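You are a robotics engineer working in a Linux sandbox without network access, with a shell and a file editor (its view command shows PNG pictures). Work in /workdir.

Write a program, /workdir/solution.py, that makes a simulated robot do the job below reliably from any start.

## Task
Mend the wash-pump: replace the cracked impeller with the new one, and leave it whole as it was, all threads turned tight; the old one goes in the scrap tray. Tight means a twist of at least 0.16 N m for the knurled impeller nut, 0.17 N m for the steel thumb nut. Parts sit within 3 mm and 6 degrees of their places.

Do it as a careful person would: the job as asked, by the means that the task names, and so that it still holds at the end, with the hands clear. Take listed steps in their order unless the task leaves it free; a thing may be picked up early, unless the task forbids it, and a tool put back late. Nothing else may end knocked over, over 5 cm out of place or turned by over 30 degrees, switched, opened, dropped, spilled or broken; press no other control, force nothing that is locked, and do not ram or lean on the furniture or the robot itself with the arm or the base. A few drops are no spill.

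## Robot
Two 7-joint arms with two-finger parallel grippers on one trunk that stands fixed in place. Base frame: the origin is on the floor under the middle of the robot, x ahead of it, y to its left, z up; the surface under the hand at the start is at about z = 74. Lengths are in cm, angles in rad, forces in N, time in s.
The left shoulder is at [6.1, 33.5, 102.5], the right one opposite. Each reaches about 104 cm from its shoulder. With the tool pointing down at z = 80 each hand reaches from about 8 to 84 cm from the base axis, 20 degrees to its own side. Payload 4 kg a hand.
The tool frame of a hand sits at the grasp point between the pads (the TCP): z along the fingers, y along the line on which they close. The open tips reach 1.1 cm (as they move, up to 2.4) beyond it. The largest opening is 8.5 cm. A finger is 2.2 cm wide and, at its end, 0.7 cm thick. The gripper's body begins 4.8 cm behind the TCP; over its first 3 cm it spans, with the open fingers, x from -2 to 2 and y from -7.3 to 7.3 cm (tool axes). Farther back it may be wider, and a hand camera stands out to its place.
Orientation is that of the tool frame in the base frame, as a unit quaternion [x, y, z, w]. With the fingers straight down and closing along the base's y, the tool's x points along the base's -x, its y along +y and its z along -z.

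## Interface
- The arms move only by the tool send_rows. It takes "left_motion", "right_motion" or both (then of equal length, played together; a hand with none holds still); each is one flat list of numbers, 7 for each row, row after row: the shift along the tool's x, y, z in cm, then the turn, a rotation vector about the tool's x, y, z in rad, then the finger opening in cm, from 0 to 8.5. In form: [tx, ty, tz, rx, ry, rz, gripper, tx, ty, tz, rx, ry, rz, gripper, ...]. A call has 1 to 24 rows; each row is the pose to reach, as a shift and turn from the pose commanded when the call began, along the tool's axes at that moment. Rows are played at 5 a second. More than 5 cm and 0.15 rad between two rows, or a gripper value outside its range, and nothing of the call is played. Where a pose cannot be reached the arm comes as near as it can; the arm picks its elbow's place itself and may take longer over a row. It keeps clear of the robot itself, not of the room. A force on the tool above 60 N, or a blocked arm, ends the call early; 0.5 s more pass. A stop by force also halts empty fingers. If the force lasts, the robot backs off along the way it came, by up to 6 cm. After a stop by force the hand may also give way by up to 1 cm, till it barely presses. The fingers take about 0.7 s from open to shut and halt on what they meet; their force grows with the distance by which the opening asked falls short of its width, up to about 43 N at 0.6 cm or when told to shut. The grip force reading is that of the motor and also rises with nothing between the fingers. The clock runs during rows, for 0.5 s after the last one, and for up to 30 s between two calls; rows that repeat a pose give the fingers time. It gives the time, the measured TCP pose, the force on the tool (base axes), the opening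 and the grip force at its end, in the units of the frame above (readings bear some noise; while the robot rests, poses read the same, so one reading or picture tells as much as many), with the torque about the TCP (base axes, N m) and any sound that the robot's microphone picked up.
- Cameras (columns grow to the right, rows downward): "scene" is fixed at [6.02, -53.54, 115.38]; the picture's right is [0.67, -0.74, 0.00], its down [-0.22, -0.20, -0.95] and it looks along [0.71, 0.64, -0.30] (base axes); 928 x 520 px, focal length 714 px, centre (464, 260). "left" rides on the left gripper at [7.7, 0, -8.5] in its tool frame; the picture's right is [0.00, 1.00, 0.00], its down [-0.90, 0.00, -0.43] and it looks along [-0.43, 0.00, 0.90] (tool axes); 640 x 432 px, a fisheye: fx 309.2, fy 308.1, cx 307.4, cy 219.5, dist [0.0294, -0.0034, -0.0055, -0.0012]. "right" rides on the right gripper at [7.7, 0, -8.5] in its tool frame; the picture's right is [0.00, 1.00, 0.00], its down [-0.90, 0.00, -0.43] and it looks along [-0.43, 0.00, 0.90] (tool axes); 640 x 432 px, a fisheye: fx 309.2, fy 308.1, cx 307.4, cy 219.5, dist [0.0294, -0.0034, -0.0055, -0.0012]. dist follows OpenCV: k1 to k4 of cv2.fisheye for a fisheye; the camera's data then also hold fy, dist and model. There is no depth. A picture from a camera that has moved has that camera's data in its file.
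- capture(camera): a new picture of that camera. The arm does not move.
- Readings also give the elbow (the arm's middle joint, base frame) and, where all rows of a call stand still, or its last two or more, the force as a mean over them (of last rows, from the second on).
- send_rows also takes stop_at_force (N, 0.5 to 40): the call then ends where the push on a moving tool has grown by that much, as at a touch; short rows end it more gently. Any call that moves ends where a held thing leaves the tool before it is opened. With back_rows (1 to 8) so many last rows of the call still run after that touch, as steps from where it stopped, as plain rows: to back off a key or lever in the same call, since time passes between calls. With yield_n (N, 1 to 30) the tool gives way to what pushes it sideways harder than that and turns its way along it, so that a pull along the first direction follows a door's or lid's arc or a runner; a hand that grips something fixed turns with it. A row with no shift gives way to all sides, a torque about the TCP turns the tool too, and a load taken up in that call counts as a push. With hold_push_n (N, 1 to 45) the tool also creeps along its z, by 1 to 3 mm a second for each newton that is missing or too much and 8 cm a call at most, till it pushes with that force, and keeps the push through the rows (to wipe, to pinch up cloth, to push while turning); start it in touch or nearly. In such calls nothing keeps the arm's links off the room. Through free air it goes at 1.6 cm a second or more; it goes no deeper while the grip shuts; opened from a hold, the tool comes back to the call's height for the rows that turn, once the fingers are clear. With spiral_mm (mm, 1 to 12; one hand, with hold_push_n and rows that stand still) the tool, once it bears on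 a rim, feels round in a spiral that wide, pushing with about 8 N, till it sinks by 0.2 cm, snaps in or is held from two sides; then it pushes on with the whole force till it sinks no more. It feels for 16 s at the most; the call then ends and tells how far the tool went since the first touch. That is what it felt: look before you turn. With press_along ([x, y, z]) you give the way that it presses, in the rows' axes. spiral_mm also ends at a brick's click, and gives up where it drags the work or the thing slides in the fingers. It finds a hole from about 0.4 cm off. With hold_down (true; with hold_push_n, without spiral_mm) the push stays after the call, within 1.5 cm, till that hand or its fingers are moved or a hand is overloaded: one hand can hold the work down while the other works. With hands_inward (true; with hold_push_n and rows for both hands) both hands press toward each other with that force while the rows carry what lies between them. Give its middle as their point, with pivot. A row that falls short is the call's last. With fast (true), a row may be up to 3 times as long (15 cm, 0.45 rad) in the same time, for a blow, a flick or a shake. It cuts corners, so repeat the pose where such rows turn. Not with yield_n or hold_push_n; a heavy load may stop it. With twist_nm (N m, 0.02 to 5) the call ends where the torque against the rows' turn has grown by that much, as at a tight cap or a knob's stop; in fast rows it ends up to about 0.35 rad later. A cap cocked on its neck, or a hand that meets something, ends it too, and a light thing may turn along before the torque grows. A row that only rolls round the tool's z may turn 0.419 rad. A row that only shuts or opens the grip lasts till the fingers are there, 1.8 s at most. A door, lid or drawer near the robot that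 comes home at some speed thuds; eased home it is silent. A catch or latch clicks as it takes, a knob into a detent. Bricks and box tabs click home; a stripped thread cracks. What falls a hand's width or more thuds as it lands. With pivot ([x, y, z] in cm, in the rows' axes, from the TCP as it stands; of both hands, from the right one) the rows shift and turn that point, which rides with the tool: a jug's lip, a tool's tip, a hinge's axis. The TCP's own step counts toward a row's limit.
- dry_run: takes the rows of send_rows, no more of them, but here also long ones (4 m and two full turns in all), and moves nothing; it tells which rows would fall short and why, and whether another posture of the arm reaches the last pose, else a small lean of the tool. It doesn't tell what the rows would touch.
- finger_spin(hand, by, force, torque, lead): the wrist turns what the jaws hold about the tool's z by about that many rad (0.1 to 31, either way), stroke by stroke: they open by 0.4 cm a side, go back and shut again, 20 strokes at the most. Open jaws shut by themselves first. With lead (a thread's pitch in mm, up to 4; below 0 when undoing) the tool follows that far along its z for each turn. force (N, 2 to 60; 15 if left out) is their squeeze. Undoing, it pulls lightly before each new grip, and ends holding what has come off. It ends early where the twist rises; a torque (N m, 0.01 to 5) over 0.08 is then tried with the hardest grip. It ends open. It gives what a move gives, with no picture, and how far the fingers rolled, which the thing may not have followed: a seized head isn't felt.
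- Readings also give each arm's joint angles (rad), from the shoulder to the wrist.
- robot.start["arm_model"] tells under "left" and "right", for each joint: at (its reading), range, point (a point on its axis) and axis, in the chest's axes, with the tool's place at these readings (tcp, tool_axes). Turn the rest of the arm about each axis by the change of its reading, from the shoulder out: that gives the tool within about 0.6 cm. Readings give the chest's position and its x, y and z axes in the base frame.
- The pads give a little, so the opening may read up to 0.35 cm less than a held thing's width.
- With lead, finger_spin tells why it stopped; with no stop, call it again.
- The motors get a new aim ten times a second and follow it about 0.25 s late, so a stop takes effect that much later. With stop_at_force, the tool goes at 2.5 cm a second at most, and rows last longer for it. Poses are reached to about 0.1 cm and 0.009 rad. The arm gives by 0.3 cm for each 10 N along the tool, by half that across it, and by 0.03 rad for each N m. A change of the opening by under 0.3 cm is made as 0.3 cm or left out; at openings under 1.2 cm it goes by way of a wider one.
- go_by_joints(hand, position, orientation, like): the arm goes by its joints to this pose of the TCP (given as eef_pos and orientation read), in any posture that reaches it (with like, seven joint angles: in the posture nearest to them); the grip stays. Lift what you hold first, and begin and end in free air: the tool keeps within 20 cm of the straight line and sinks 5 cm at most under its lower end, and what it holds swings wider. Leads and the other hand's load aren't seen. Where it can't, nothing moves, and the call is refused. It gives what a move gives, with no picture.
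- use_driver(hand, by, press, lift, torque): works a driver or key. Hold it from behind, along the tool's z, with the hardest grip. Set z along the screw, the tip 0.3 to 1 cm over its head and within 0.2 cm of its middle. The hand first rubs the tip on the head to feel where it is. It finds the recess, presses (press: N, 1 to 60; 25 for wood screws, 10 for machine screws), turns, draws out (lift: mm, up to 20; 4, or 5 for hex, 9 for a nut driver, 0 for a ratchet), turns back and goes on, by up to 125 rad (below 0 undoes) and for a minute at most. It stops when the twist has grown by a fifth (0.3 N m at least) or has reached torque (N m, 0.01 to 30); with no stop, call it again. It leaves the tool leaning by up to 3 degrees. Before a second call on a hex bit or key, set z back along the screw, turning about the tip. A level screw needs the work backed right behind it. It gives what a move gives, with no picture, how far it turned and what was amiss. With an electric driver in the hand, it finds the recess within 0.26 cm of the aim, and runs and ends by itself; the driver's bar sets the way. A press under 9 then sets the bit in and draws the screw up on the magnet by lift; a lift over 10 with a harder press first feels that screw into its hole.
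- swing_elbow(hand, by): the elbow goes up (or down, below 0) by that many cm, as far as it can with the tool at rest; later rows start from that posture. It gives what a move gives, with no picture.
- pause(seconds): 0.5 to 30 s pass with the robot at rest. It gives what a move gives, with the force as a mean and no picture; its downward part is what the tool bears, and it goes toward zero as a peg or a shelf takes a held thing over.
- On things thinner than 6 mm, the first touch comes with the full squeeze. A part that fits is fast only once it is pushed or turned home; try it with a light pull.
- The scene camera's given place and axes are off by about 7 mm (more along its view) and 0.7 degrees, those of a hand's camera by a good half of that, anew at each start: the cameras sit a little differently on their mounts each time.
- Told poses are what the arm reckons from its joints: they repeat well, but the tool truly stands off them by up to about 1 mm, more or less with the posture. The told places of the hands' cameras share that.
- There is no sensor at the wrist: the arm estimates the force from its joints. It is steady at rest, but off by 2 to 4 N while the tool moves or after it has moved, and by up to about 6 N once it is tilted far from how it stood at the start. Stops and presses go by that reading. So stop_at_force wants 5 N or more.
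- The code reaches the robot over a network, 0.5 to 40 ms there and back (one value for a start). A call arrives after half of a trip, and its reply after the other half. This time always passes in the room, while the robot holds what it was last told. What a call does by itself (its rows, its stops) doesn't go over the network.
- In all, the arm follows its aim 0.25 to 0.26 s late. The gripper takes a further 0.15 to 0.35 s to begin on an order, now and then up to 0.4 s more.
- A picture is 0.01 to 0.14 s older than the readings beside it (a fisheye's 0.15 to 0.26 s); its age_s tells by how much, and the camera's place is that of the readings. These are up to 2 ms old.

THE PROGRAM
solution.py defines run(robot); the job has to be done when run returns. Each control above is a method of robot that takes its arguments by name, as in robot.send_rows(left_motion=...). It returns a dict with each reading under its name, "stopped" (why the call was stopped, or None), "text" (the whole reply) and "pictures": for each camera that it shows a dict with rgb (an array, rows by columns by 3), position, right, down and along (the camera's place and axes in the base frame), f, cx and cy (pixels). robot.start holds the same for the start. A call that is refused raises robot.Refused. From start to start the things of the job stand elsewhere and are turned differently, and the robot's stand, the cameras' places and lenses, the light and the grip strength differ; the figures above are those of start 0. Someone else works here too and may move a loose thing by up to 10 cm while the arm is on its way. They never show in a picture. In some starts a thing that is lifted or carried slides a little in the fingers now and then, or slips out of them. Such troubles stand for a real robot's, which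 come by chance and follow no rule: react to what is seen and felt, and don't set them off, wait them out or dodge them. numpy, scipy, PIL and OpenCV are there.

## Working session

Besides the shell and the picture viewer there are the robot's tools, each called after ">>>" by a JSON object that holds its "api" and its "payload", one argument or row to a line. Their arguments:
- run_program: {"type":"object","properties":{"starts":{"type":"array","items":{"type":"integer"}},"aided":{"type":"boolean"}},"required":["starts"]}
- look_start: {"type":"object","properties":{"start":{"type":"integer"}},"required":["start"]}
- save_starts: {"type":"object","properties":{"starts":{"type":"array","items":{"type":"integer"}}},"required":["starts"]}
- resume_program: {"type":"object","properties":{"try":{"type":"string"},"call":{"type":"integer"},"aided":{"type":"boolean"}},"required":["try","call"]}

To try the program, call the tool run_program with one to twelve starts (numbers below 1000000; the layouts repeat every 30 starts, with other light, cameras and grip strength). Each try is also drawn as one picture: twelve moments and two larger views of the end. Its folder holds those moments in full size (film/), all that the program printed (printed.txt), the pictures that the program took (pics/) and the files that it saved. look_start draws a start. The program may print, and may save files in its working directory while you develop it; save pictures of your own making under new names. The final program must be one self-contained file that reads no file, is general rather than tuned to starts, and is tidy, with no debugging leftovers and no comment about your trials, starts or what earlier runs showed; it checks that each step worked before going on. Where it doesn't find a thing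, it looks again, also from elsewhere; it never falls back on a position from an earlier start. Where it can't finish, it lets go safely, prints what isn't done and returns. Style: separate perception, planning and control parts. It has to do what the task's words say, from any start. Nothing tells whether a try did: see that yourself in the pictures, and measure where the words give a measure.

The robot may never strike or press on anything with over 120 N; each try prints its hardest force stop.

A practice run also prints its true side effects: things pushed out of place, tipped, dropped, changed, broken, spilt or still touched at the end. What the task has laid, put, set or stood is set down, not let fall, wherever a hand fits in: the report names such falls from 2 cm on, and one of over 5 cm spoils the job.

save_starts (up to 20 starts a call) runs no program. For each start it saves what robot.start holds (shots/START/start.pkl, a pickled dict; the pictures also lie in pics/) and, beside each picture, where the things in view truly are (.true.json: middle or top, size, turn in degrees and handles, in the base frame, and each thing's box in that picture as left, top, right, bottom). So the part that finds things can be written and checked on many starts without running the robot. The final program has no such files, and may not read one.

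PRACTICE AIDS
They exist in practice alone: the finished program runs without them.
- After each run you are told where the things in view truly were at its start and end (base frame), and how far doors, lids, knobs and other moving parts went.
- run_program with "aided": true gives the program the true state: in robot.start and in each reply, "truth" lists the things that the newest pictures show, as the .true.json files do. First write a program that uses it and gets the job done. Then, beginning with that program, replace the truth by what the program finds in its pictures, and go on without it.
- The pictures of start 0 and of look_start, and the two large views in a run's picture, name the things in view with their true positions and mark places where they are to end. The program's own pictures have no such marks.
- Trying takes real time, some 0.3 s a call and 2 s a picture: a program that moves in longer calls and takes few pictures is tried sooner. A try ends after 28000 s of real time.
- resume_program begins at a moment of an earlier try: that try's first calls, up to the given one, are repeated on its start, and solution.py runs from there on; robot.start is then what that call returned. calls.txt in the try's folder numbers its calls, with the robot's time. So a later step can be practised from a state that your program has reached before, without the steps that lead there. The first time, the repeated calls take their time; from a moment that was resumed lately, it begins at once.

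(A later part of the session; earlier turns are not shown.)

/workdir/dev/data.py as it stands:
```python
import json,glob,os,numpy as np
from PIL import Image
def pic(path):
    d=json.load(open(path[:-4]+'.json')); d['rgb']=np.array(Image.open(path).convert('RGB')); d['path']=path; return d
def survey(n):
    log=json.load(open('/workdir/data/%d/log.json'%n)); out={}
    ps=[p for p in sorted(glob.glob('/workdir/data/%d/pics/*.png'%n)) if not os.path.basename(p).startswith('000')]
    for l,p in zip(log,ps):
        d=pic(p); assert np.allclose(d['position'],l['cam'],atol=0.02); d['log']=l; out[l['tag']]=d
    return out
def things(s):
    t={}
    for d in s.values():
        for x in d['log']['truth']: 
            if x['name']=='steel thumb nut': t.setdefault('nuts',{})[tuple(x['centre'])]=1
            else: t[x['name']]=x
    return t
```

```bash
cd /workdir; cat src/p8_job.py dev/trace.py; cat dev/lib.py
```

```text
# ----------------------------------------------------------------------------
# The job
# ----------------------------------------------------------------------------

ATTEMPTS = 6
MOST_STROKES = 14
ELBOW_DROP = 12.0
REST_PLACE = np.array([46.0, -32.0, TABLE + 38])
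IDLE_PLACE = np.array([42.0, 36.0, TABLE + 38])
FEELING = [np.zeros(3)] + [0.13 * heading(angle) for angle in np.radians([0, 180, 90, 270])]


class Mechanic:
    """Takes the pump apart, changes the impeller and puts the pump together again."""

    def __init__(self, robot):
        self.bench = Bench()
        self.idle_arm = Arm(robot, "left")
        self.arm = Arm(robot, "right")
        self.hand = Hand(self.arm, self.bench)
        self.scout = Scout(self.hand)
        self.whole_pump = Part(PUMP, np.zeros(3), fitted=False)
        self.home = None            # where the pump stood at first

    def steps(self):
        bench = self.bench
        inner = [bench.new_impeller, bench.collar, bench.impeller_nut, bench.ring, bench.cover]
        return [("look over the table", self.look_over_table, None),
                ("make room for the work", self.make_room, self.whole_pump),
                *((f"take off the {part.name}", self.take_off, part) for part in bench.kept),
                ("put the cracked impeller in the scrap tray", self.scrap, bench.old_impeller),
                *((f"fit the {part.name}", self.fit, part) for part in inner + bench.thumb_nuts),
                ("put the pump back in its place", self.put_pump_back, self.whole_pump),
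                ("look over the finished pump", self.inspect, None)]

    def persist(self, action, part):
        """Does one step, and after a mishap does it again."""
        for attempt in range(ATTEMPTS):
            try:
                if attempt:
                    self.recover(part)
                return action(part) if part else action()
            except Mishap as mishap:
                reason = f"{part.name}: {mishap}" if part else str(mishap)
                print(f"Trying again ({reason}).")
        raise Failure(reason)

    def recover(self, part):
        """Gets the part out of the hand and finds out where it is."""
        hand = self.hand
        if part is self.whole_pump and hand.part in (None, part):
            if hand.holding:
                hand.unburden()
            hand.back_off()
            self.scout.study_pump()
            return
        held = hand.part
        if hand.holding and not held.fitted:
            self.park(held)
            return
        last = hand.load if held else None
        hand.back_off()
        if held is not None:
            self.scout.search(held, last)

    # The pump as a whole

    def look_over_table(self):
        idle = self.idle_arm
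        idle.move(IDLE_PLACE, Stance(idle.stance.yaw + wrap(-0.5 - idle.stance.yaw)))
        self.arm.unwind(REST_PLACE, 2.6)
        self.scout.survey()
        self.home = self.bench.pump

    def make_room(self, pump):
        """Sets the pump level and within easy reach, with the new impeller clear of it and a berth for each part."""
        bench, spare = self.bench, self.bench.new_impeller
        for _ in range(5):
            self.scout.find_new_impeller()
            if bench.pump_stands_well():
                bench.berths = bench.lay_out(bench.pump)
                return
            place = bench.choose_work_place()
            if place is None and not bench.pump.level:
                place = bench.choose_side_place()
            if place is not None:
                self.carry_pump(pump, place)
                continue
            berth = bench.choose_spare_berth() if bench.pump.level else None
            if berth is None:
                break
            self.take(spare)
            self.put_down(spare, berth)
            self.scout.study_pump()
        raise Failure("there is no room to work")

    def carry_pump(self, pump, place):
        """Lifts the pump by its inlet pipe, with the elbow swung out to spare the shoulder, and sets it down."""
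        bench, hand, arm = self.bench, self.hand, self.arm
        stance = bench.pump_stance(place)
        upright = Stance(stance.yaw).toward(stance, 0.4 / stance.slant)
        hand.travel(grasp_point(bench.pump, PUMP, stance) + UP * HOVER, upright, PUMP.gap)
        if not self.scout.track_pump(arm.look()):
            raise Mishap("it is not where it was")
        start = bench.pump
        arm.swing_elbow(-ELBOW_DROP)
        arm.move(grasp_point(start, PUMP, stance) + UP * HOVER, stance)
        hand.descend_on(pump, start, stance)
        hand.close_on(pump, Pose.upright(start.to_world(UP * PIPE_TOP) - UP * PIPE_TOP, start.yaw))
        under = bench.highest_along(start.origin, place, PUMP_RADIUS + 0.5, pump=False)
        hand.heave(max(under, TABLE if start.level else TABLE + IMPELLER.height) + 1.0)
        turn = np.clip(wrap(self.home.yaw - start.yaw), -0.2, 0.2)
        arm.move(arm.position + at_height(place - hand.load.origin, 0.0), arm.stance.turned(turn), step=1.2)
        bench.pump = Pose.upright(place, start.yaw + turn)
        hand.unburden()
        hand.back_off()
        arm.move(arm.position, upright.turned(turn))
        arm.swing_elbow(3 * ELBOW_DROP)
        self.scout.study_pump()

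    def put_pump_back(self, pump):
        home = at_height(self.home.to_world(UP * 6.0), TABLE)
        for _ in range(3):
            now = self.bench.pump
            if flat_distance(now.origin, home) < 2.5 and abs(wrap(now.yaw - self.home.yaw)) < 0.3:
                return
            self.carry_pump(pump, home)
        raise Failure("the pump does not stay in its place")

    def inspect(self):
        self.scout.study_pump()
        for part in [self.bench.cover, *self.bench.thumb_nuts]:
            if not self.scout.sees_on_pump(part, self.scout.views):
                raise Failure(f"the {part.name} is not seen on its seat")

    # Single parts

    def take(self, part):
        """Gets the part into the hand, clear of the pump or the table."""
        bench, hand = self.bench, self.hand
        if part.fitted and part.kind.pitch:
            self.unscrew(part)
        elif part.fitted:
            stance = self.scout.hover_at_seat(part, lambda seat: bench.choose_stance(part, seat, self.arm.stance.yaw))
            hand.descend_on(part, bench.seat_of(part), stance)
            hand.close_on(part, bench.seat_of(part))
        else:
            stance = self.scout.hover_over(part)
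            hand.descend_on(part, part.pose, stance)
            hand.close_on(part, part.pose)
        hand.lift(PIN_TOP + 0.6 - part.place[2] if part.fitted else 0.9)
        part.fitted, part.pose = False, None

    def put_down(self, part, place):
        hand = self.hand
        lying = Pose.upright(place, hand.load.yaw)
        stance = self.bench.choose_stance(part, lying, self.arm.stance.yaw)
        hand.bring(place + UP * 1.2, self.arm.stance.turned(stance.yaw - self.arm.stance.yaw))
        if hand.lower_onto(TABLE) > 0.8:
            self.arm.shift(UP * HOVER)
            self.bench.spoilt.append((place, part.kind.radius + 4.0))
            raise Mishap("something lies on its berth")
        part.pose = Pose.upright(at_height(hand.load.origin, TABLE), hand.load.yaw)
        hand.back_off()
        self.scout.sees_standing(part)

    def park(self, part):
        self.put_down(part, self.bench.berth_for(part))

    def take_off(self, part):
        if part.fitted:
            self.take(part)
            self.park(part)

    def scrap(self, part):
        bench, hand = self.bench, self.hand
        self.take(part)
        for _ in range(3):
            spot, stance = bench.scrap_stance(hand.grip, self.arm.stance.yaw)
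            hand.bring(spot + UP * HOVER, stance)
            if self.scout.track_tray():
                break
        else:
            raise Mishap("the tray is not where it was")
        if hand.lower_onto(TABLE + TRAY_FLOOR) > 1.0:
            self.arm.shift(UP * HOVER)
            raise Mishap("it does not get down into the tray")
        part.pose = Pose.upright(at_height(hand.load.origin, TABLE + TRAY_FLOOR))
        hand.back_off()
        self.scout.confirm_in_tray(part)

    def fit(self, part):
        if not part.fitted:
            self.take(part)
            self.set_on_pump(part)
        if part.kind.pitch:
            self.screw_down(part)
        self.hand.back_off()
        if not self.scout.sees_on_pump(part, [self.arm.look()]):
            print("not seen on its seat", part.name)

    def set_on_pump(self, part):
        """Lowers the held part onto its seat, or a nut onto the start of its thread."""
        bench, hand = self.bench, self.hand
        part.turns = THREAD_TURNS
        for _ in range(3):
            stance = bench.fitting_stance(part, hand.load, self.arm.stance)
            hand.bring(at_height(bench.seat_of(part).origin, TABLE + PIN_TOP + 1.2), stance)
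            view = self.arm.look()
            if not self.scout.sees_grip_kept(view):
                raise Mishap("it has slid in the fingers")
            if self.scout.track_pump(view):
                break
        else:
            raise Mishap("the pump is not where it was")
        seat = bench.seat_of(part).origin
        stance = bench.fitting_stance(part, hand.load, self.arm.stance)
        for offset in FEELING:
            hand.bring(at_height(seat + offset, TABLE + PIN_TOP + 0.4), stance)
            if hand.lower_onto(seat[2]) < 0.2:
                part.fitted = True
                return
            self.arm.shift(UP * (TABLE + PIN_TOP + 0.4 - hand.load.origin[2]), step=0.5)
        raise Mishap("it does not go on")

    # Nuts

    def reach_round(self, nut, way):
        stance = self.scout.hover_at_seat(nut, lambda seat: stroke_start(seat.origin, way))
        self.hand.descend_on(nut, self.bench.seat_of(nut), stance)

    def regrip(self, nut, way, centred):
        """Gets ready for another stroke, with a new look if the hand was off the nut's axis."""
        if centred:
            self.hand.let_go()
            self.hand.wind_back(nut, way)
        else:
            self.hand.back_off()
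            self.reach_round(nut, way)

    def unscrew(self, nut):
        hand = self.hand
        self.reach_round(nut, -1)
        for stroke in range(MOST_STROKES):
            hand.close_on(nut, self.bench.seat_of(nut), squeeze=None if stroke else 1.2)
            centred = hand.turn_nut(-1)
            if nut.turns > THREAD_TURNS + 0.05 and hand.pulls_free():
                return
            self.regrip(nut, -1, centred)
        raise Mishap("it does not come off its thread")

    def screw_down(self, nut):
        """Runs the nut down its thread and tightens it, with a grip that slips before the thread can strip."""
        hand, squeeze = self.hand, nut.kind.squeeze
        if hand.part is None:
            self.reach_round(nut, 1)
        for _ in range(MOST_STROKES):
            if hand.part is None:
                hand.close_on(nut, self.bench.seat_of(nut), squeeze)
            centred = hand.turn_nut(1)
            if nut.turns < -0.3:
                hand.let_go()
                twist = hand.measure_twist(nut, squeeze)
                print(f"The {nut.name} takes a twist of {twist:.2f} N m.")
                if twist > nut.kind.tight + 0.03:
                    nut.turns = 0.0
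                    return
                squeeze = min(squeeze + 0.15, 1.1)
            self.regrip(nut, 1, centred)
        raise Mishap("it does not get tight")

    def withdraw(self):
        """Sets down what is still held and takes the hand out of the way."""
        if self.hand.part is not None:
            self.recover(self.hand.part)
        self.hand.travel(REST_PLACE, Stance(-1.0))


def run(robot):
    mechanic = Mechanic(robot)
    steps = mechanic.steps()
    try:
        while steps:
            mechanic.persist(*steps[0][1:])
            steps.pop(0)
        print("The pump is mended.")
    except (Failure, robot.Refused) as reason:
        print(f"Stopped: {reason}.")
        print("Not done:", "; ".join(name for name, _, _ in steps) + ".")
    try:
        mechanic.withdraw()
    except (Mishap, Failure, robot.Refused) as reason:
        print(f"The hand could not be taken clear: {reason}.")


# ---- development only ----
import os, pickle, time, json, functools
_T0 = time.time(); _S = {'calls': 0, 'truth': {}, 't': 0.0, 'pics': 0}
_f = open('trace.txt', 'w'); _r = open('rows.txt', 'w')
def log(*a):
    print('%4d %6.1f' % (_S['calls'], _S['t']), *a, file=_f, flush=True)
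def _r2(v, n=2): return '[' + ' '.join('%.*f' % (n, x) for x in v) + ']'
class _Robot:
    def __init__(s, robot): s._r = robot; s.start = robot.start; s.Refused = robot.Refused
    def __getattr__(s, name):
        def call(**k):
            r = getattr(s._r, name)(**k); _S['calls'] += 1
            if name == 'capture':
                _S['pics'] += 1
                log('  pic', _S['pics'])
                if 'truth' in r: _S['truth'] = r['truth']
                return r
            _S['t'] = r['t']; m = k.get('right_motion', [])
            if 'truth' in r: _S['truth'] = r['truth']
            print(_S['calls'], r['t'], name, len(m) // 7, _r2(m[-7:]), k.get('stop_at_force', ''), 'p', r['right_eef_pos'], 'F', r['right_wrist_force'], 'M', r['right_moment'], 'op', r['right_opening'], r['right_grip_force'], 'q', _r2(r['right_joint angles']).replace(' ', ','), (r['stopped'] or '')[:70], ' '.join(l for l in r['text'].split('\n') if 'sound' in l or 'heard' in l or 'short' in l)[:150], file=_r, flush=True)
            return r
        return call
_NAMES = {'steel thumb nut': 'steel thumb nut', 'cover': 'pump cover', 'pump': 'wash pump motor'}
def _true(part, near):
    name = part.name if 'impeller' in part.name else _NAMES.get(part.kind.name, part.kind.name)
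    c = [t for t in _S['truth'] if t.get('name') == name and 'centre' in t]
    if not c: return ''
    t = min(c, key=lambda t: flat_distance(t['centre'], near))
    return 'true %s %d/%d' % (t['centre'], t.get('yaw', 0), t.get('tilt', 0))
def _fmt(x):
    if isinstance(x, Part): return x.name
    if isinstance(x, Pose): return 'P%s %.1f/%.1f' % (_r2(x.origin), math.degrees(x.yaw), math.degrees(x.tilt))
    if isinstance(x, Stance): return 'S(%.2f %.2f)' % (x.yaw, x.slant)
    if isinstance(x, np.ndarray): return _r2(x.ravel()[:6])
    if isinstance(x, (float, np.floating)): return '%.3f' % x
    if isinstance(x, tuple): return ' '.join(map(_fmt, x))
    if isinstance(x, (View, list, dict)) or callable(x): return ''
    return str(x)
def _hook(cls, name, extra=None):
    f = getattr(cls, name)
    def g(self, *a, **k):
        part = self.part if isinstance(self, Hand) else None
        try: out = f(self, *a, **k)
        except Exception as e:
            log('!', name, _fmt(a), repr(e)); raise
        log(name, _fmt(a), '->', _fmt(out), extra(self, part, *a) if extra else '')
        return out
    setattr(cls, name, g)
def _hand(h, part, *a):
    part = h.part or part or next((x for x in a if isinstance(x, Part)), None); r = h.arm.reading
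    return 'p%s F%s op %s %s %s' % (r['right_eef_pos'], r['right_wrist_force'], r['right_opening'], r['right_grip_force'], ('turns %.2f ' % part.turns if part.kind.pitch else '') + _true(part, h.arm.position) if part else '')
for _n in ('close_on', 'heave', 'unburden', 'lift', 'lower_onto', 'turn_nut', 'pulls_free', 'mean_twist', 'measure_twist', 'back_off'): _hook(Hand, _n, _hand)
for _n in ('study_pump', 'track_pump'): _hook(Scout, _n, lambda s, *a: _fmt(s.bench.pump) + ' ' + _true(Part(PUMP, [0, 0, 0]), s.bench.pump.origin) + (' mount ' + _r2(s.arm.mount.error, 3) if len(a) == 1 else ''))
for _n in ('sees_standing', 'search', 'sees_on_pump', 'find_on_table'): _hook(Scout, _n, lambda s, _, part, *a: _fmt(part.pose) + ' ' + _true(part, s.arm.position))
for _n in ('seek_tray', 'track_tray'): _hook(Scout, _n, lambda s, *a: _fmt(s.bench.tray))
for _n in ('sees_grip_kept', 'hover_over', 'hover_at_seat'): _hook(Scout, _n)
for _n in ('swing_elbow', 'unwind'): _hook(Arm, _n, lambda a, *k: '%s %s' % (a.reading['right_elbow'], a.reading['right_joint angles']))
for _n in ('carry_pump', 'put_down', 'recover'): _hook(Mechanic, _n)
for _n in ('fitting_stance', 'pump_stance', 'scrap_stance'): _hook(Bench, _n)
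_fit = fit_shape
def fit_shape(views, shape, pose, freedom, *a, **k):
    out = _fit(views, shape, pose, freedom, *a, **k)
    import sys
    who = sys._getframe(1).f_code.co_name
    if who not in ('<listcomp>', 'best_fit', 'calibrate_on', 'find_part'):
        log('  fit', who, 'score %.2f' % out[1], 'moved', _r2(out[0].origin - pose.origin), '%.1f' % math.degrees(wrap(out[0].yaw - pose.yaw)))
    return out
_cal = calibrate_on
def calibrate_on(*a):
    out = _cal(*a); log('  calibrate', _fmt(out)); return out
_print = print
def _pose(p): return None if p is None else (p.origin, p.axes)
def _unpose(p): return None if p is None else Pose(*p)
def _save(m, index):
    b = m.bench
    pickle.dump(dict(index=index, mount=m.arm.mount.error, asked=m.arm.asked_opening, pump=_pose(b.pump), tray=_pose(b.tray), home=_pose(m.home), table=b.table and vars(b.table),
                     parts=[(p.fitted, p.turns, _pose(p.pose), b.berths.get(p)) for p in b.parts], calls=_S['calls']), open('state_%02d.pkl' % index, 'wb'))
def _load(m, path):
    d = pickle.load(open(path, 'rb')); b = m.bench
    m.arm.mount.error = d['mount']; m.arm.asked_opening = d['asked']; b.pump = _unpose(d['pump']); b.tray = _unpose(d['tray']); m.home = _unpose(d['home'])
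    b.table = TableMap.__new__(TableMap); vars(b.table).update(d['table'])
    for p, (fitted, turns, pose, berth) in zip(b.parts, d['parts']):
        p.fitted, p.turns, p.pose = fitted, turns, _unpose(pose)
        if berth is not None: b.berths[p] = berth
    _S['calls'] = d['calls']
    return d['index']
_CONF = json.load(open('/workdir/dev/conf.json'))
_steps = Mechanic.steps
def _dev_steps(m):
    if _CONF.get('probe'): exec(open(_CONF['probe']).read(), globals())
    steps = _steps(m); first = 0
    if _CONF.get('state') and m.arm.reading['t'] > 1: first = _load(m, _CONF['state'])
    m._index = first; m._names = [s[0] for s in steps]
    return steps[first:_CONF.get('last', 99) + 1]
Mechanic.steps = _dev_steps
_persist = Mechanic.persist
def _dev_persist(m, action, part):
    _save(m, m._index); log('== STEP', m._index, m._names[m._index], '(%d s)' % (time.time() - _T0)); m._index += 1
    return _persist(m, action, part)
Mechanic.persist = _dev_persist
_run = run
def run(robot):
    _S['truth'] = robot.start.get('truth', [])
    try: _run(_Robot(robot))
    finally: log('== END (%d s)' % (time.time() - _T0))
import sys,glob,time,math
sys.path.insert(0,'/workdir/dev')
from data import *
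import cv2
for f in sorted(glob.glob('/workdir/src/p[0-5]*.py')): exec(compile(open(f).read(),f,'exec'))
def overlay(view,items,scale=3,crop=None,mask=True,rad=None):
    im=(view.rgb*255).astype('u1').copy()
    if mask: im[view.clear<0.5]=(im[view.clear<0.5]*0.6+[0,0,80]).astype('u1')
    im=cv2.resize(im,None,fx=scale,fy=scale,interpolation=cv2.INTER_CUBIC); allp=[]
    for shape,pose in items:
        m=Match(view,shape,pose,2); w=m.weights(1.8); allp+=list(m.pixels)
        for p,x in zip(m.pixels,w):
            cv2.circle(im,tuple(int(round(c)) for c in (p+0.5)*scale-0.5),1,(0,255,0) if x>0.4 else (255,0,255),-1)
    if rad and allp:
        a=np.array(allp); c=((a.min(0)+a.max(0))/2).astype(int); c=np.clip(c,rad,[640-rad,432-rad]); crop=(c[0]-rad,c[1]-rad,c[0]+rad,c[1]+rad)
    if crop: im=im[crop[1]*scale:crop[3]*scale,crop[0]*scale:crop[2]*scale]
    return im
def sheet(ims,cols,out='/workdir/my/a.png',labels=None):
    h=max(i.shape[0] for i in ims); w=max(i.shape[1] for i in ims); W=np.zeros((h*((len(ims)+cols-1)//cols),w*cols,3),'u1')
    for k,i in enumerate(ims):
        i=np.ascontiguousarray(i if i.ndim==3 else np.dstack([i]*3))
        if labels: cv2.putText(i,str(labels[k]),(3,14),0,0.5,(255,255,0),1)
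        W[k//cols*h:k//cols*h+i.shape[0],k%cols*w:k%cols*w+i.shape[1]]=i
    Image.fromarray(W).save(out)
def true_pump(s):
    t=things(s); n=np.array(list(t['nuts']))[:3]; c=n.mean(0); z=np.cross(n[1]-n[0],n[2]-n[0]); z/=np.linalg.norm(z)*np.sign(z[2])
    x=c-n[0]; x-=z*(x@z); x/=np.linalg.norm(x)
    want=heading(math.radians(t['pump cover']['yaw']+270))
    x=max([(c-k)/np.linalg.norm(c-k) for k in n],key=lambda v:v@want); x-=z*(x@z); x/=np.linalg.norm(x)
    return Pose(c-10.9*z,np.array([x,np.cross(z,x),z]).T)
class Frozen:
    """keeps sample counts the same while sizes are varied"""
    def __init__(s): s.rec=[]; s.play=None
    def __call__(s,x,*a):
        if s.play is None: s.rec.append(_round(x)); return s.rec[-1]
        return s.play.pop(0)
_round=round
def bundle(build,G,keys,sets,reaches,sig=0.3,verbose=True):
    """sets: list of dict(views,pose,freedom,cal)"""
    global round
    for reach in reaches:
        fr=Frozen(); round=fr; base=build(G); var=[]
        for k in keys:
            fr.play=list(fr.rec); var.append(build({**G,k:G[k]+1e-3}))
        round=_round
        K=len(keys); N=np.eye(K)/sig**2; b=np.zeros(K); back=[]
        for S in sets:
            m=S['views'][0].mount; spread=np.concatenate([S['freedom'],Mount.SPREAD*S['cal']]); free=np.flatnonzero(spread); F=len(free)
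            A=np.zeros((F+K,F+K)); r=np.zeros(F+K); A[:F,:F]=np.diag(1/spread[free]**2); r[:F]=-np.concatenate([np.zeros(6),m.error])[free]/spread[free]**2
            for v in S['views']:
                pose=S['pose']; eye=pose.to_own(v.camera().origin); M=Match(v,base,pose,reach)
                if not len(M.points): continue
                o=base.outline(eye); idx=np.flatnonzero(~base.hidden(o,eye)); idx=idx[v.shows(v.project(pose.to_world(o[idx]))[None])[0]]
                J=[M.shift(pose.nudged(p[:6]),m.error+p[6:])*1e3 for p in np.eye(12)[free]*1e-3]
                for sh in var:
                    d=sh.outline(eye)[idx]-o[idx]; d[np.abs(d).max(1)>0.01]=0
                    J.append(((v.project(pose.to_world(o[idx]+d))-M.pixels)*M.normals).sum(1)*1e3)
                J=np.array(J); W=J*M.weights(0.6*reach); A+=W@J.T; r+=W@M.offsets
            Ai=np.linalg.inv(A[:F,:F]); N+=A[F:,F:]-A[F:,:F]@Ai@A[:F,F:]; b+=r[F:]-A[F:,:F]@Ai@r[:F]; back.append((Ai,A[:F,F:],r[:F],free))
        dg=np.linalg.solve(N,b) if K else np.zeros(0)
        for k,d in zip(keys,dg): G[k]+=d
        for S,(Ai,B,r,free) in zip(sets,back):
            st=np.zeros(12); st[free]=Ai@(r-B@dg); S['pose']=S['pose'].nudged(st[:6]); m=S['views'][0].mount; m.error=m.error+st[6:]
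    if verbose: print({k:_round(float(G[k]),3) for k in keys})
FLAT=[n for n in range(30) if n not in (0,3,6,7,8,18,19,20,22,27,29)]
def runviews(run,calls,mount=None):
    """views of a traced run by call number"""
    mount=mount or Mount(); op={}
    for l in open('/workdir/runs/%s/rows.txt'%run):
        w=l.split(); op[int(w[0])]=float(w[w.index('op')+1])
    ps=sorted((p for p in glob.glob('/workdir/runs/%s/pics/*_right.png'%run) if not os.path.basename(p).startswith('000')),key=lambda p:int(os.path.basename(p).split('_')[0]))
    cs=[int(l.split()[0]) for l in open('/workdir/runs/%s/trace.txt'%run) if ' pic ' in l]
    return [View(pic(ps[cs.index(c)]),op[c-1],mount) for c in calls]
def piccalls(run): return [int(l.split()[0]) for l in open('/workdir/runs/%s/trace.txt'%run) if ' pic ' in l]
def crop(v,c=(307,300),r=80,s=2):
    c=np.clip(np.round(c).astype(int),r,[640-r,432-r])
    im=(v.rgb*255).astype('u1')[c[1]-r:c[1]+r,c[0]-r:c[0]+r]; return cv2.resize(im,None,fx=s,fy=s,interpolation=cv2.INTER_CUBIC)
def runmount(run):
    l=[l for l in open('/workdir/runs/%s/trace.txt'%run) if ' mount ' in l][-1]; m=Mount(); m.error=np.array([float(x) for x in l.split(' mount ')[1].strip('[] \n').split()]); return m
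```

```bash
cd /workdir; ls runs | tail -12; for r in runs/016*; do echo $r; ls $r | head -30 | tr '\n' ' '; echo; done; grep -n -i "left\b\|leaves\|slip\|thud\|clat" runs/016*/rows.txt | cut -c1-330 | head
```

```text
013_start2
013_start3
014_start13
014_start19
015_start0
015_start13
015_start19
015_start27
016_start1
016_start19
016_start5
016_start9
runs/016_start1
calls.txt film film.png pics printed.txt rows.txt solution.py state_00.pkl state_01.pkl state_02.pkl state_03.pkl state_04.pkl state_05.pkl state_06.pkl state_07.pkl state_08.pkl state_09.pkl state_10.pkl state_11.pkl state_12.pkl state_13.pkl state_14.pkl state_15.pkl state_16.pkl state_17.pkl state_18.pkl state_19.pkl trace.txt 
runs/016_start19
calls.txt film film.png pics printed.txt rows.txt solution.py state_00.pkl state_01.pkl state_02.pkl state_03.pkl state_04.pkl state_05.pkl state_06.pkl state_07.pkl state_08.pkl state_09.pkl state_10.pkl state_11.pkl state_12.pkl state_13.pkl state_14.pkl state_15.pkl state_16.pkl state_17.pkl trace.txt 
runs/016_start5
calls.txt film film.png pics printed.txt rows.txt solution.py state_00.pkl state_01.pkl state_02.pkl state_03.pkl state_04.pkl state_05.pkl state_06.pkl state_07.pkl state_08.pkl state_09.pkl state_10.pkl state_11.pkl state_12.pkl trace.txt 
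runs/016_start9
calls.txt film film.png pics printed.txt rows.txt solution.py state_00.pkl state_01.pkl state_02.pkl state_03.pkl state_04.pkl state_05.pkl state_06.pkl state_07.pkl state_08.pkl state_09.pkl state_10.pkl state_11.pkl state_12.pkl trace.txt 
runs/016_start19/rows.txt:234:252 532.7 send_rows 20 [-6.86 -10.60 0.04 0.00 -0.00 2.70 1.87]  p [69.1, -17.27, 92.92] F [-0.8, -0.2, -0.7] M [-0.05, -0.18, -0.08] op 1.89 0.0 q [0.00,1.05,-0.86,0.72,0.71,1.57,0.97] stopped in row 14 (right hand): the held thing left the tool; the comm 
runs/016_start5/rows.txt:200:211 452.7 send_rows 6 [0.00 0.01 -1.70 0.00 0.00 0.00 1.87] 14.0 p [64.53, -22.49, 89.39] F [0.8, 0.1, 0.4] M [-0.06, 0.04, 0.01] op 1.88 0.1 q [-0.27,1.08,-1.18,1.11,0.96,1.48,2.36] stopped in row 6 (right hand): the held thing left the tool; the comma 
```

```bash
cd /workdir; sed -n 228,238p runs/016_start19/rows.txt | cut -c1-260; echo; sed -n 196,203p runs/016_start5/rows.txt | cut -c1-260; echo; grep -n "^ *2[4-9][0-9] " runs/016_start19/trace.txt | cut -c1-220 | head -50; grep -n "== STEP" runs/016_start1/trace.txt
```

```text
246 520.0 send_rows 1 [0.01 -0.04 -0.15 0.00 -0.00 -0.01 3.40]  p [63.76, -10.92, 87.39] F [0.2, -0.1, -1.0] M [-0.04, -0.12, -0.17] op 3.35 0.0 q [0.81,1.11,1.23,1.07,-1.01,1.52,-1.97]  
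247 521.3 send_rows 1 [0.00 0.00 0.00 0.00 0.00 0.00 1.87]  p [63.78, -10.93, 87.39] F [-0.6, -0.5, -0.6] M [0.0, -0.29, -0.16] op 2.45 39.5 q [0.81,1.11,1.23,1.07,-1.01,1.52,-1.97]  
248 526.4 send_rows 14 [0.00 0.00 0.00 -0.00 -0.00 -5.40 1.87]  p [63.76, -10.98, 87.42] F [-0.1, 0.3, -0.4] M [-0.07, -0.08, -0.09] op 2.39 36.7 q [-0.03,1.13,-1.13,1.02,0.96,1.47,2.40]  
249 527.1 send_rows 1 [-0.00 0.00 -0.38 0.00 0.00 0.00 1.87]  p [63.78, -10.95, 87.77] F [-1.5, 0.0, -1.4] M [-0.2, -0.22, -0.14] op 2.39 36.7 q [-0.03,1.12,-1.13,1.02,0.95,1.47,2.41]  
250 528.9 send_rows 6 [0.00 0.00 -1.70 0.00 0.00 0.00 1.87] 14.0 p [63.75, -10.97, 89.46] F [0.2, -1.4, -2.5] M [0.22, -0.06, -0.18] op 2.39 37.0 q [-0.02,1.10,-1.13,0.99,0.94,1.50,2.42]  
251 529.7 send_rows 1 [-0.00 0.01 -3.39 0.00 0.00 0.00 1.87]  p [63.79, -10.96, 92.93] F [0.5, -1.0, -0.6] M [0.03, 0.01, -0.06] op 2.39 36.7 q [-0.00,1.06,-1.14,0.93,0.91,1.57,2.45]  
252 532.7 send_rows 20 [-6.86 -10.60 0.04 0.00 -0.00 2.70 1.87]  p [69.1, -17.27, 92.92] F [-0.8, -0.2, -0.7] M [-0.05, -0.18, -0.08] op 1.89 0.0 q [0.00,1.05,-0.86,0.72,0.71,1.57,0.97] stopped in row 14 (right hand): the held thing left the tool; the comm 
253 533.6 send_rows 1 [0.00 0.00 0.00 0.00 0.00 0.00 3.40]  p [69.09, -17.27, 92.89] F [-0.6, -0.1, 0.4] M [-0.05, -0.22, -0.08] op 3.35 0.1 q [0.00,1.05,-0.86,0.72,0.71,1.57,0.97]  
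254 534.5 send_rows 2 [-0.00 -0.03 -4.60 0.00 -0.00 0.00 3.40]  p [69.08, -17.28, 97.45] F [0.1, -0.5, -1.1] M [-0.08, -0.08, -0.03] op 3.35 0.0 q [0.04,1.03,-0.85,0.59,0.70,1.68,1.02]  
255 537.0 send_rows 10 [0.44 -3.99 0.47 -0.00 -0.01 -1.27 8.50]  p [65.13, -16.61, 97.09] F [1.1, -0.7, 0.2] M [0.01, 0.07, 0.01] op 8.53 0.1 q [-0.07,0.98,-1.06,0.88,0.82,1.61,2.10]  
256 538.0 pause 0 []  p [65.12, -16.59, 97.04] F [1.4, -0.7, 0.2] M [0.0, 0.11, 0.0] op 8.53 0.1 q [-0.07,0.99,-1.06,0.88,0.82,1.61,2.10]  

207 443.0 send_rows 1 [0.04 0.08 0.02 -0.00 -0.00 -0.00 3.40]  p [64.55, -22.54, 87.34] F [1.2, 1.2, -1.0] M [-0.18, 0.29, -0.02] op 3.4 0.1 q [0.67,1.06,1.21,1.20,-0.96,1.46,-1.93]  
208 444.9 send_rows 1 [0.00 0.00 0.00 0.00 0.00 0.00 1.87]  p [64.6, -22.59, 87.36] F [4.4, -0.2, 0.1] M [-0.27, 0.37, -0.06] op 2.48 25.5 q [0.67,1.06,1.21,1.20,-0.96,1.46,-1.92]  
209 449.9 send_rows 14 [0.00 0.00 0.00 -0.00 -0.00 -5.40 1.87]  p [64.56, -22.53, 87.38] F [1.2, 2.2, -0.1] M [-0.34, 0.0, -0.11] op 2.48 24.9 q [-0.27,1.11,-1.18,1.15,0.98,1.44,2.34]  
210 450.6 send_rows 1 [0.00 0.00 -0.38 0.00 0.00 0.00 1.87]  p [64.53, -22.54, 87.65] F [0.6, 1.5, -1.1] M [-0.19, -0.04, -0.19] op 2.48 25.5 q [-0.27,1.10,-1.18,1.14,0.97,1.44,2.34]  
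211 452.7 send_rows 6 [0.00 0.01 -1.70 0.00 0.00 0.00 1.87] 14.0 p [64.53, -22.49, 89.39] F [0.8, 0.1, 0.4] M [-0.06, 0.04, 0.01] op 1.88 0.1 q [-0.27,1.08,-1.18,1.11,0.96,1.48,2.36] stopped in row 6 (right hand): the held thing left the tool; the comma 
212 453.6 send_rows 1 [0.00 0.00 0.00 0.00 0.00 0.00 3.40]  p [64.54, -22.51, 89.44] F [1.6, 0.1, 0.1] M [-0.06, 0.17, -0.02] op 3.4 0.0 q [-0.27,1.08,-1.18,1.11,0.96,1.48,2.36]  
213 454.6 send_rows 2 [0.01 0.01 -4.60 0.00 -0.00 -0.00 3.40]  p [64.53, -22.45, 94.04] F [-0.2, 2.1, -2.5] M [-0.46, 0.02, -0.09] op 3.4 0.0 q [-0.25,1.03,-1.19,1.04,0.92,1.56,2.40]  
214 455.9 send_rows 4 [-1.52 -5.73 -2.99 0.00 -0.00 0.50 8.50]  p [65.63, -28.38, 96.96] F [2.0, 2.5, -0.9] M [-0.23, 0.5, -0.36] op 8.52 0.0 q [-0.31,0.98,-1.13,0.96,0.85,1.60,2.05]  

110: 242  507.8 close_on thumb nut 3 P[63.75 -10.93 84.72] 163.7/0.0 -> None p[63.77, -10.95, 87.26] F[0.0, -1.4, -0.3] op 2.48 43.2 turns 5.16 true [63.7, -11.0, 85.4] -64/0
111: 243  512.9 turn_nut -1 -> True p[63.75, -10.96, 87.34] F[-1.6, -0.3, 1.6] op 2.48 42.9 turns 6.02 true [63.7, -11.0, 85.5] -114/0
112: 247  521.3 close_on thumb nut 3 P[63.75 -10.93 84.80] 163.7/0.0 -> None p[63.78, -10.93, 87.39] F[-0.6, -0.5, -0.6] op 2.45 39.5 turns 6.02 true [63.7, -11.0, 85.5] -114/0
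113: 248  526.4 turn_nut -1 -> True p[63.76, -10.98, 87.42] F[-0.1, 0.3, -0.4] op 2.39 36.7 turns 6.88 true [63.8, -11.0, 85.5] -171/0
114: 249  527.1 pulls_free  -> True p[63.78, -10.95, 87.77] F[-1.5, 0.0, -1.4] op 2.39 36.7 turns 6.88 true [63.8, -11.0, 85.9] -171/0
115: 250  528.9 lift 1.700 -> None p[63.75, -10.97, 89.46] F[0.2, -1.4, -2.5] op 2.39 37.0 turns 6.88 true [63.7, -11.0, 87.5] -171/0
116: 252  532.7 ! put_down thumb nut 3 [75.20 -24.00 74.00] Mishap('stopped in row 14 (right hand): the held thing left the tool; the commanded pose is now the measured one')
117: 254  534.5 back_off  -> None p[69.08, -17.28, 97.45] F[0.1, -0.5, -1.1] op 3.35 0.0 turns 6.88 true [69.9, -6.0, 74.7] 147/180
118: 257  538.0   pic 19
119: 260  541.8   pic 20
120: 263  545.5   pic 21
121: 266  549.3   pic 22
122: 266  549.3   calibrate P[65.13 -16.55 74.00] 164.0/0.0 0.719
123: 266  549.3 study_pump  -> None P[65.13 -16.55 74.00] 164.0/0.0 true [65.1, -16.6, 80.0] -106/0 mount [-0.098 0.074 -0.177 0.008 0.002 0.001]
124: 266  549.3   fit sees_on_pump score 0.18 moved [0.03 0.01 0.01] 0.0
125: 266  549.3 sees_on_pump thumb nut 3  -> False None true [69.9, -6.0, 74.7] 147/180
126: 269  551.9   pic 23
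127: 272  555.7   pic 24
128: 275  559.6   pic 25
129: 278  563.3   pic 26
130: 278  563.3 find_on_table thumb nut 3  P[69.09 -17.27 90.33] 11.9/0.5 18.000 -> True P[69.92 -5.96 74.00] 11.9/0.0 true [69.9, -6.0, 74.7] 147/180
131: 278  563.3 search thumb nut 3 P[69.09 -17.27 90.33] 11.9/0.5 -> None P[69.92 -5.96 74.00] 11.9/0.0 true [69.9, -6.0, 74.7] 147/180
132: 278  563.3 recover thumb nut 3 -> None 
133: 278  563.3 == STEP 5 take off the cover (1046 s)
134: 281  566.0   pic 27
135: 281  566.0   fit track_pump score 0.75 moved [0.05 -0.01 0.00] 0.1
136: 281  566.0 track_pump  -> True P[65.18 -16.56 74.00] 164.1/0.0 true [65.1, -16.6, 80.0] -106/0
137: 281  566.0 hover_at_seat cover  -> S(-0.54 0.00) 
138: 283  570.3 close_on cover P[65.18 -16.56 83.60] 164.1/0.0 -> None p[65.2, -16.58, 89.27] F[0.2, -0.4, 0.9] op 3.47 37.0 true [65.4, -16.6, 86.2] -105/0
139: 284  572.8 lift 2.900 -> None p[65.18, -16.52, 92.18] F[-0.4, -1.3, -1.2] op 3.44 37.2 true [65.4, -16.6, 89.1] -105/0
140: 291  581.3 lower_onto 74.000 -> -0.058 p[66.04, -41.25, 79.65] F[-0.6, -1.1, 0.9] op 3.44 36.8 true [66.2, -41.3, 76.6] -120/0
141: 293  583.5 back_off  -> None p[66.0, -41.23, 84.25] F[-0.6, -1.2, -1.2] op 5.24 0.0 true [66.2, -41.3, 76.6] -120/0
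142: 295  584.6   pic 28
143: 295  584.6   fit sees_standing score 0.80 moved [0.01 0.05 0.00] 1.0
144: 295  584.6 sees_standing cover -> True P[66.00 -41.17 74.00] 149.9/0.0 true [66.2, -41.3, 76.6] -120/0
145: 295  584.6 put_down cover [66.00 -41.20 74.00] -> None 
146: 295  584.6 == STEP 6 take off the diffuser ring (1067 s)
1:   0    0.0 == STEP 0 look over the table (0 s)
12:  21   30.5 == STEP 1 make room for the work (31 s)
14:  21   30.5 == STEP 2 take off the thumb nut 1 (33 s)
43:  87  164.2 == STEP 3 take off the thumb nut 2 (311 s)
72: 157  307.6 == STEP 4 take off the thumb nut 3 (586 s)
101: 222  437.7 == STEP 5 take off the cover (834 s)
114: 244  462.8 == STEP 6 take off the diffuser ring (859 s)
127: 264  488.5 == STEP 7 take off the knurled impeller nut (892 s)
156: 329  623.2 == STEP 8 take off the thrust collar (1048 s)
169: 351  650.1 == STEP 9 put the cracked impeller in the scrap tray (1074 s)
214: 424  750.6 == STEP 10 fit the new impeller (1169 s)
233: 447  778.8 == STEP 11 fit the thrust collar (1193 s)
252: 469  807.2 == STEP 12 fit the knurled impeller nut (1221 s)
296: 613 1015.1 == STEP 13 fit the diffuser ring (1496 s)
315: 641 1046.8 == STEP 14 fit the cover (1534 s)
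334: 669 1077.6 == STEP 15 fit the thumb nut 1 (1570 s)
378: 813 1281.1 == STEP 16 fit the thumb nut 2 (1945 s)
422: 960 1494.6 == STEP 17 fit the thumb nut 3 (2364 s)
466:1097 1698.5 == STEP 18 put the pump back in its place (2827 s)
467:1097 1698.5 == STEP 19 look over the finished pump (2827 s)
```

```bash
cd /workdir; grep -n "measure_twist\|mean_twist\|turn_nut" runs/016_start1/trace.txt | cut -c1-200 | tail -48
```

```text
288: 594  999.1 mean_twist  -> 0.013 p[60.09, -15.48, 87.04] F[-0.6, 0.2, 0.0] op 3.4 0.0 
290: 608 1011.3 mean_twist  -> 0.321 p[60.15, -15.45, 87.04] F[-1.1, -1.8, -0.5] op 2.4 27.5 turns -1.73 true [60.1, -15.5, 85.1] -162/0
291: 609 1012.5 measure_twist knurled impeller nut 0.770 -> 0.308 p[60.15, -15.46, 87.05] F[-0.7, -1.5, -0.9] op 3.4 0.1 turns -1.73 true [60.1, -15.5, 85.1] -162/0
349: 694 1108.2 turn_nut 1 -> True p[57.84, -20.78, 87.25] F[-1.1, 0.1, -1.4] op 2.4 20.9 turns 5.14 true [57.8, -20.8, 85.4] 124/0
351: 702 1124.1 turn_nut 1 -> True p[57.85, -20.77, 87.19] F[1.0, -2.2, 0.0] op 2.48 25.1 turns 4.28 true [57.8, -20.8, 85.3] 174/0
353: 706 1136.7 turn_nut 1 -> True p[57.84, -20.72, 87.03] F[0.2, -1.6, 0.4] op 2.4 20.2 turns 3.42 true [57.8, -20.8, 85.2] -131/0
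355: 710 1149.1 turn_nut 1 -> True p[57.85, -20.72, 86.97] F[-0.8, -0.4, -1.3] op 2.48 24.7 turns 2.56 true [57.8, -20.8, 85.1] -81/0
357: 714 1161.5 turn_nut 1 -> True p[57.8, -20.72, 86.77] F[0.8, -3.1, 0.0] op 2.36 22.1 turns 1.70 true [57.8, -20.8, 85.1] -23/0
359: 718 1173.9 turn_nut 1 -> True p[57.84, -20.69, 86.79] F[0.3, 0.2, -0.1] op 2.48 24.8 turns 0.84 true [57.8, -20.8, 85.0] 26/0
361: 726 1189.5 turn_nut 1 -> True p[57.84, -20.73, 86.66] F[-4.7, -1.9, -1.0] op 2.4 23.2 turns -0.02 true [57.8, -20.8, 84.9] 84/0
363: 733 1205.6 turn_nut 1 -> True p[57.95, -20.54, 86.76] F[-2.5, 1.1, 1.3] op 2.44 23.8 turns -0.88 true [57.8, -20.8, 84.8] -101/0
364: 749 1220.0 mean_twist  -> 0.075 p[57.46, -20.63, 86.77] F[-7.2, -0.9, 1.7] op 3.32 0.1 
366: 765 1233.0 mean_twist  -> 0.175 p[57.79, -20.74, 86.75] F[-0.2, -0.2, -0.4] op 2.48 25.1 turns -0.88 true [57.8, -20.8, 84.8] -105/0
367: 766 1234.1 measure_twist thumb nut 1 0.620 -> 0.100 p[57.78, -20.79, 86.85] F[-1.3, -2.0, 0.8] op 3.35 0.1 turns -0.88 true [57.8, -20.8, 84.8] -105/0
369: 773 1247.0 turn_nut 1 -> True p[57.93, -20.64, 86.5] F[0.7, 1.1, -0.4] op 2.36 26.2 turns -1.74 true [57.8, -20.8, 84.8] -130/0
370: 791 1263.0 mean_twist  -> 0.061 p[57.55, -20.72, 86.8] F[-3.6, -0.1, 0.3] op 3.35 0.0 
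372: 808 1277.3 mean_twist  -> 0.287 p[57.84, -20.75, 86.74] F[0.9, -2.0, -0.9] op 2.48 27.3 turns -1.74 true [57.8, -20.8, 84.8] -133/0
373: 809 1278.4 measure_twist thumb nut 1 0.770 -> 0.226 p[57.77, -20.79, 86.83] F[-0.3, -3.2, 3.0] op 3.35 0.0 turns -1.74 true [57.8, -20.8, 84.8] -133/0
393: 841 1318.3 turn_nut 1 -> True p[65.85, -14.77, 87.18] F[1.5, -1.9, -1.4] op 2.36 19.6 turns 5.14 true [65.9, -14.8, 85.4] -91/0
395: 846 1332.0 turn_nut 1 -> True p[65.87, -14.77, 87.2] F[0.0, 0.8, 0.0] op 2.48 24.7 turns 4.28 true [65.9, -14.8, 85.3] -41/0
397: 854 1347.9 turn_nut 1 -> True p[65.83, -14.83, 86.99] F[-2.4, -3.1, 0.1] op 2.4 23.0 turns 3.42 true [65.9, -14.8, 85.2] 16/0
399: 861 1363.1 turn_nut 1 -> True p[65.89, -14.7, 86.97] F[1.7, -0.2, -0.2] op 2.48 25.0 turns 2.56 true [65.9, -14.8, 85.1] 66/0
401: 865 1375.9 turn_nut 1 -> True p[65.88, -14.74, 86.89] F[-0.1, -1.0, 1.2] op 2.4 22.5 turns 1.70 true [65.9, -14.8, 85.1] 124/0
403: 873 1391.6 turn_nut 1 -> True p[65.82, -14.81, 86.8] F[0.5, -2.1, 0.7] op 2.48 25.0 turns 0.84 true [65.9, -14.8, 85.0] 174/0
405: 877 1404.6 turn_nut 1 -> True p[65.81, -14.82, 86.79] F[0.9, -0.4, 1.8] op 2.4 22.7 turns -0.01 true [65.9, -14.8, 84.9] -52/0
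407: 885 1420.7 turn_nut 1 -> True p[65.94, -14.74, 86.58] F[3.3, -0.3, -0.9] op 2.44 23.2 turns -0.88 true [65.8, -15.0, 84.9] -134/0
408: 900 1434.3 mean_twist  -> 0.065 p[65.82, -14.78, 86.76] F[0.2, 1.3, -1.6] op 3.44 0.1 
410: 914 1446.1 mean_twist  -> 0.198 p[65.9, -14.96, 86.78] F[0.7, -3.2, 0.9] op 2.48 25.7 turns -0.88 true [65.8, -15.0, 84.9] -135/0
411: 915 1447.7 measure_twist thumb nut 2 0.620 -> 0.134 p[65.89, -14.95, 86.78] F[-1.1, 0.9, 0.3] op 3.4 0.0 turns -0.88 true [65.8, -15.0, 84.9] -135/0
413: 919 1459.4 turn_nut 1 -> True p[65.92, -14.75, 86.68] F[2.2, 0.6, 0.1] op 2.48 27.7 turns -1.73 true [65.8, -15.0, 84.9] -144/0
414: 937 1475.2 mean_twist  -> 0.033 p[65.9, -14.68, 86.79] F[-0.4, 1.8, -1.8] op 3.4 0.1 
416: 955 1490.3 mean_twist  -> 0.260 p[65.89, -14.98, 86.67] F[0.2, -3.3, 0.6] op 2.44 25.9 turns -1.73 true [65.8, -15.0, 84.9] -144/0
417: 956 1491.9 measure_twist thumb nut 2 0.770 -> 0.227 p[65.88, -14.99, 86.67] F[-0.1, 0.6, 0.4] op 3.44 0.0 turns -1.73 true [65.8, -15.0, 84.9] -144/0
437: 985 1529.5 turn_nut 1 -> True p[56.64, -10.79, 87.27] F[1.3, 0.6, -0.1] op 2.48 23.8 turns 5.14 true [56.7, -10.9, 85.4] -103/0
439: 989 1541.8 turn_nut 1 -> True p[56.69, -10.78, 87.14] F[1.2, 0.0, 0.1] op 2.4 20.0 turns 4.28 true [56.7, -10.9, 85.3] -49/0
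441: 995 1555.7 turn_nut 1 -> True p[56.65, -10.84, 87.02] F[-0.1, 0.6, -1.2] op 2.48 25.0 turns 3.42 true [56.7, -10.9, 85.2] 1/0
443:1003 1571.7 turn_nut 1 -> True p[56.71, -10.76, 86.91] F[0.5, 4.0, 0.1] op 2.4 22.8 turns 2.56 true [56.7, -10.9, 85.1] 59/0
445:1011 1587.1 turn_nut 1 -> True p[56.66, -10.81, 86.96] F[-0.3, 0.5, -1.0] op 2.48 25.1 turns 1.70 true [56.7, -10.9, 85.1] 109/0
447:1016 1599.9 turn_nut 1 -> True p[56.65, -10.78, 86.76] F[0.3, 0.4, 1.1] op 2.36 23.4 turns 0.84 true [56.7, -10.9, 85.0] 168/0
449:1022 1613.9 turn_nut 1 -> True p[56.64, -10.86, 86.79] F[-0.5, -0.2, -0.6] op 2.48 25.2 turns -0.02 true [56.7, -10.9, 84.9] -103/0
451:1026 1626.3 turn_nut 1 -> True p[56.66, -10.8, 86.58] F[1.4, -0.5, -0.9] op 2.48 23.6 turns -0.88 true [56.7, -10.9, 84.9] -132/0
452:1042 1640.5 mean_twist  -> 0.019 p[56.63, -10.74, 86.77] F[-0.5, 0.4, -0.4] op 3.35 0.0 
454:1058 1654.3 mean_twist  -> 0.202 p[56.66, -10.82, 86.71] F[-0.4, 3.3, -1.5] op 2.48 23.9 turns -0.88 true [56.7, -10.9, 84.9] -132/0
455:1059 1656.2 measure_twist thumb nut 3 0.620 -> 0.183 p[56.7, -10.86, 86.75] F[0.3, 0.9, 1.3] op 3.35 0.1 turns -0.88 true [56.7, -10.9, 84.9] -132/0
457:1064 1668.1 turn_nut 1 -> True p[56.63, -10.82, 86.57] F[-0.7, -1.0, 0.4] op 2.48 27.8 turns -1.74 true [56.7, -10.9, 84.9] -143/0
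458:1078 1681.0 mean_twist  -> 0.018 p[56.65, -10.78, 86.65] F[0.7, 1.1, -1.6] op 3.35 0.0 
460:1092 1693.9 mean_twist  -> 0.259 p[56.62, -10.79, 86.56] F[-0.9, -0.9, -2.6] op 2.48 26.6 turns -1.74 true [56.7, -10.9, 84.9] -168/0
461:1093 1695.8 measure_twist thumb nut 3 0.770 -> 0.241 p[56.59, -10.8, 86.65] F[0.1, 0.9, -1.0] op 3.44 0.2 turns -1.74 true [56.7, -10.9, 84.9] -168/0
```

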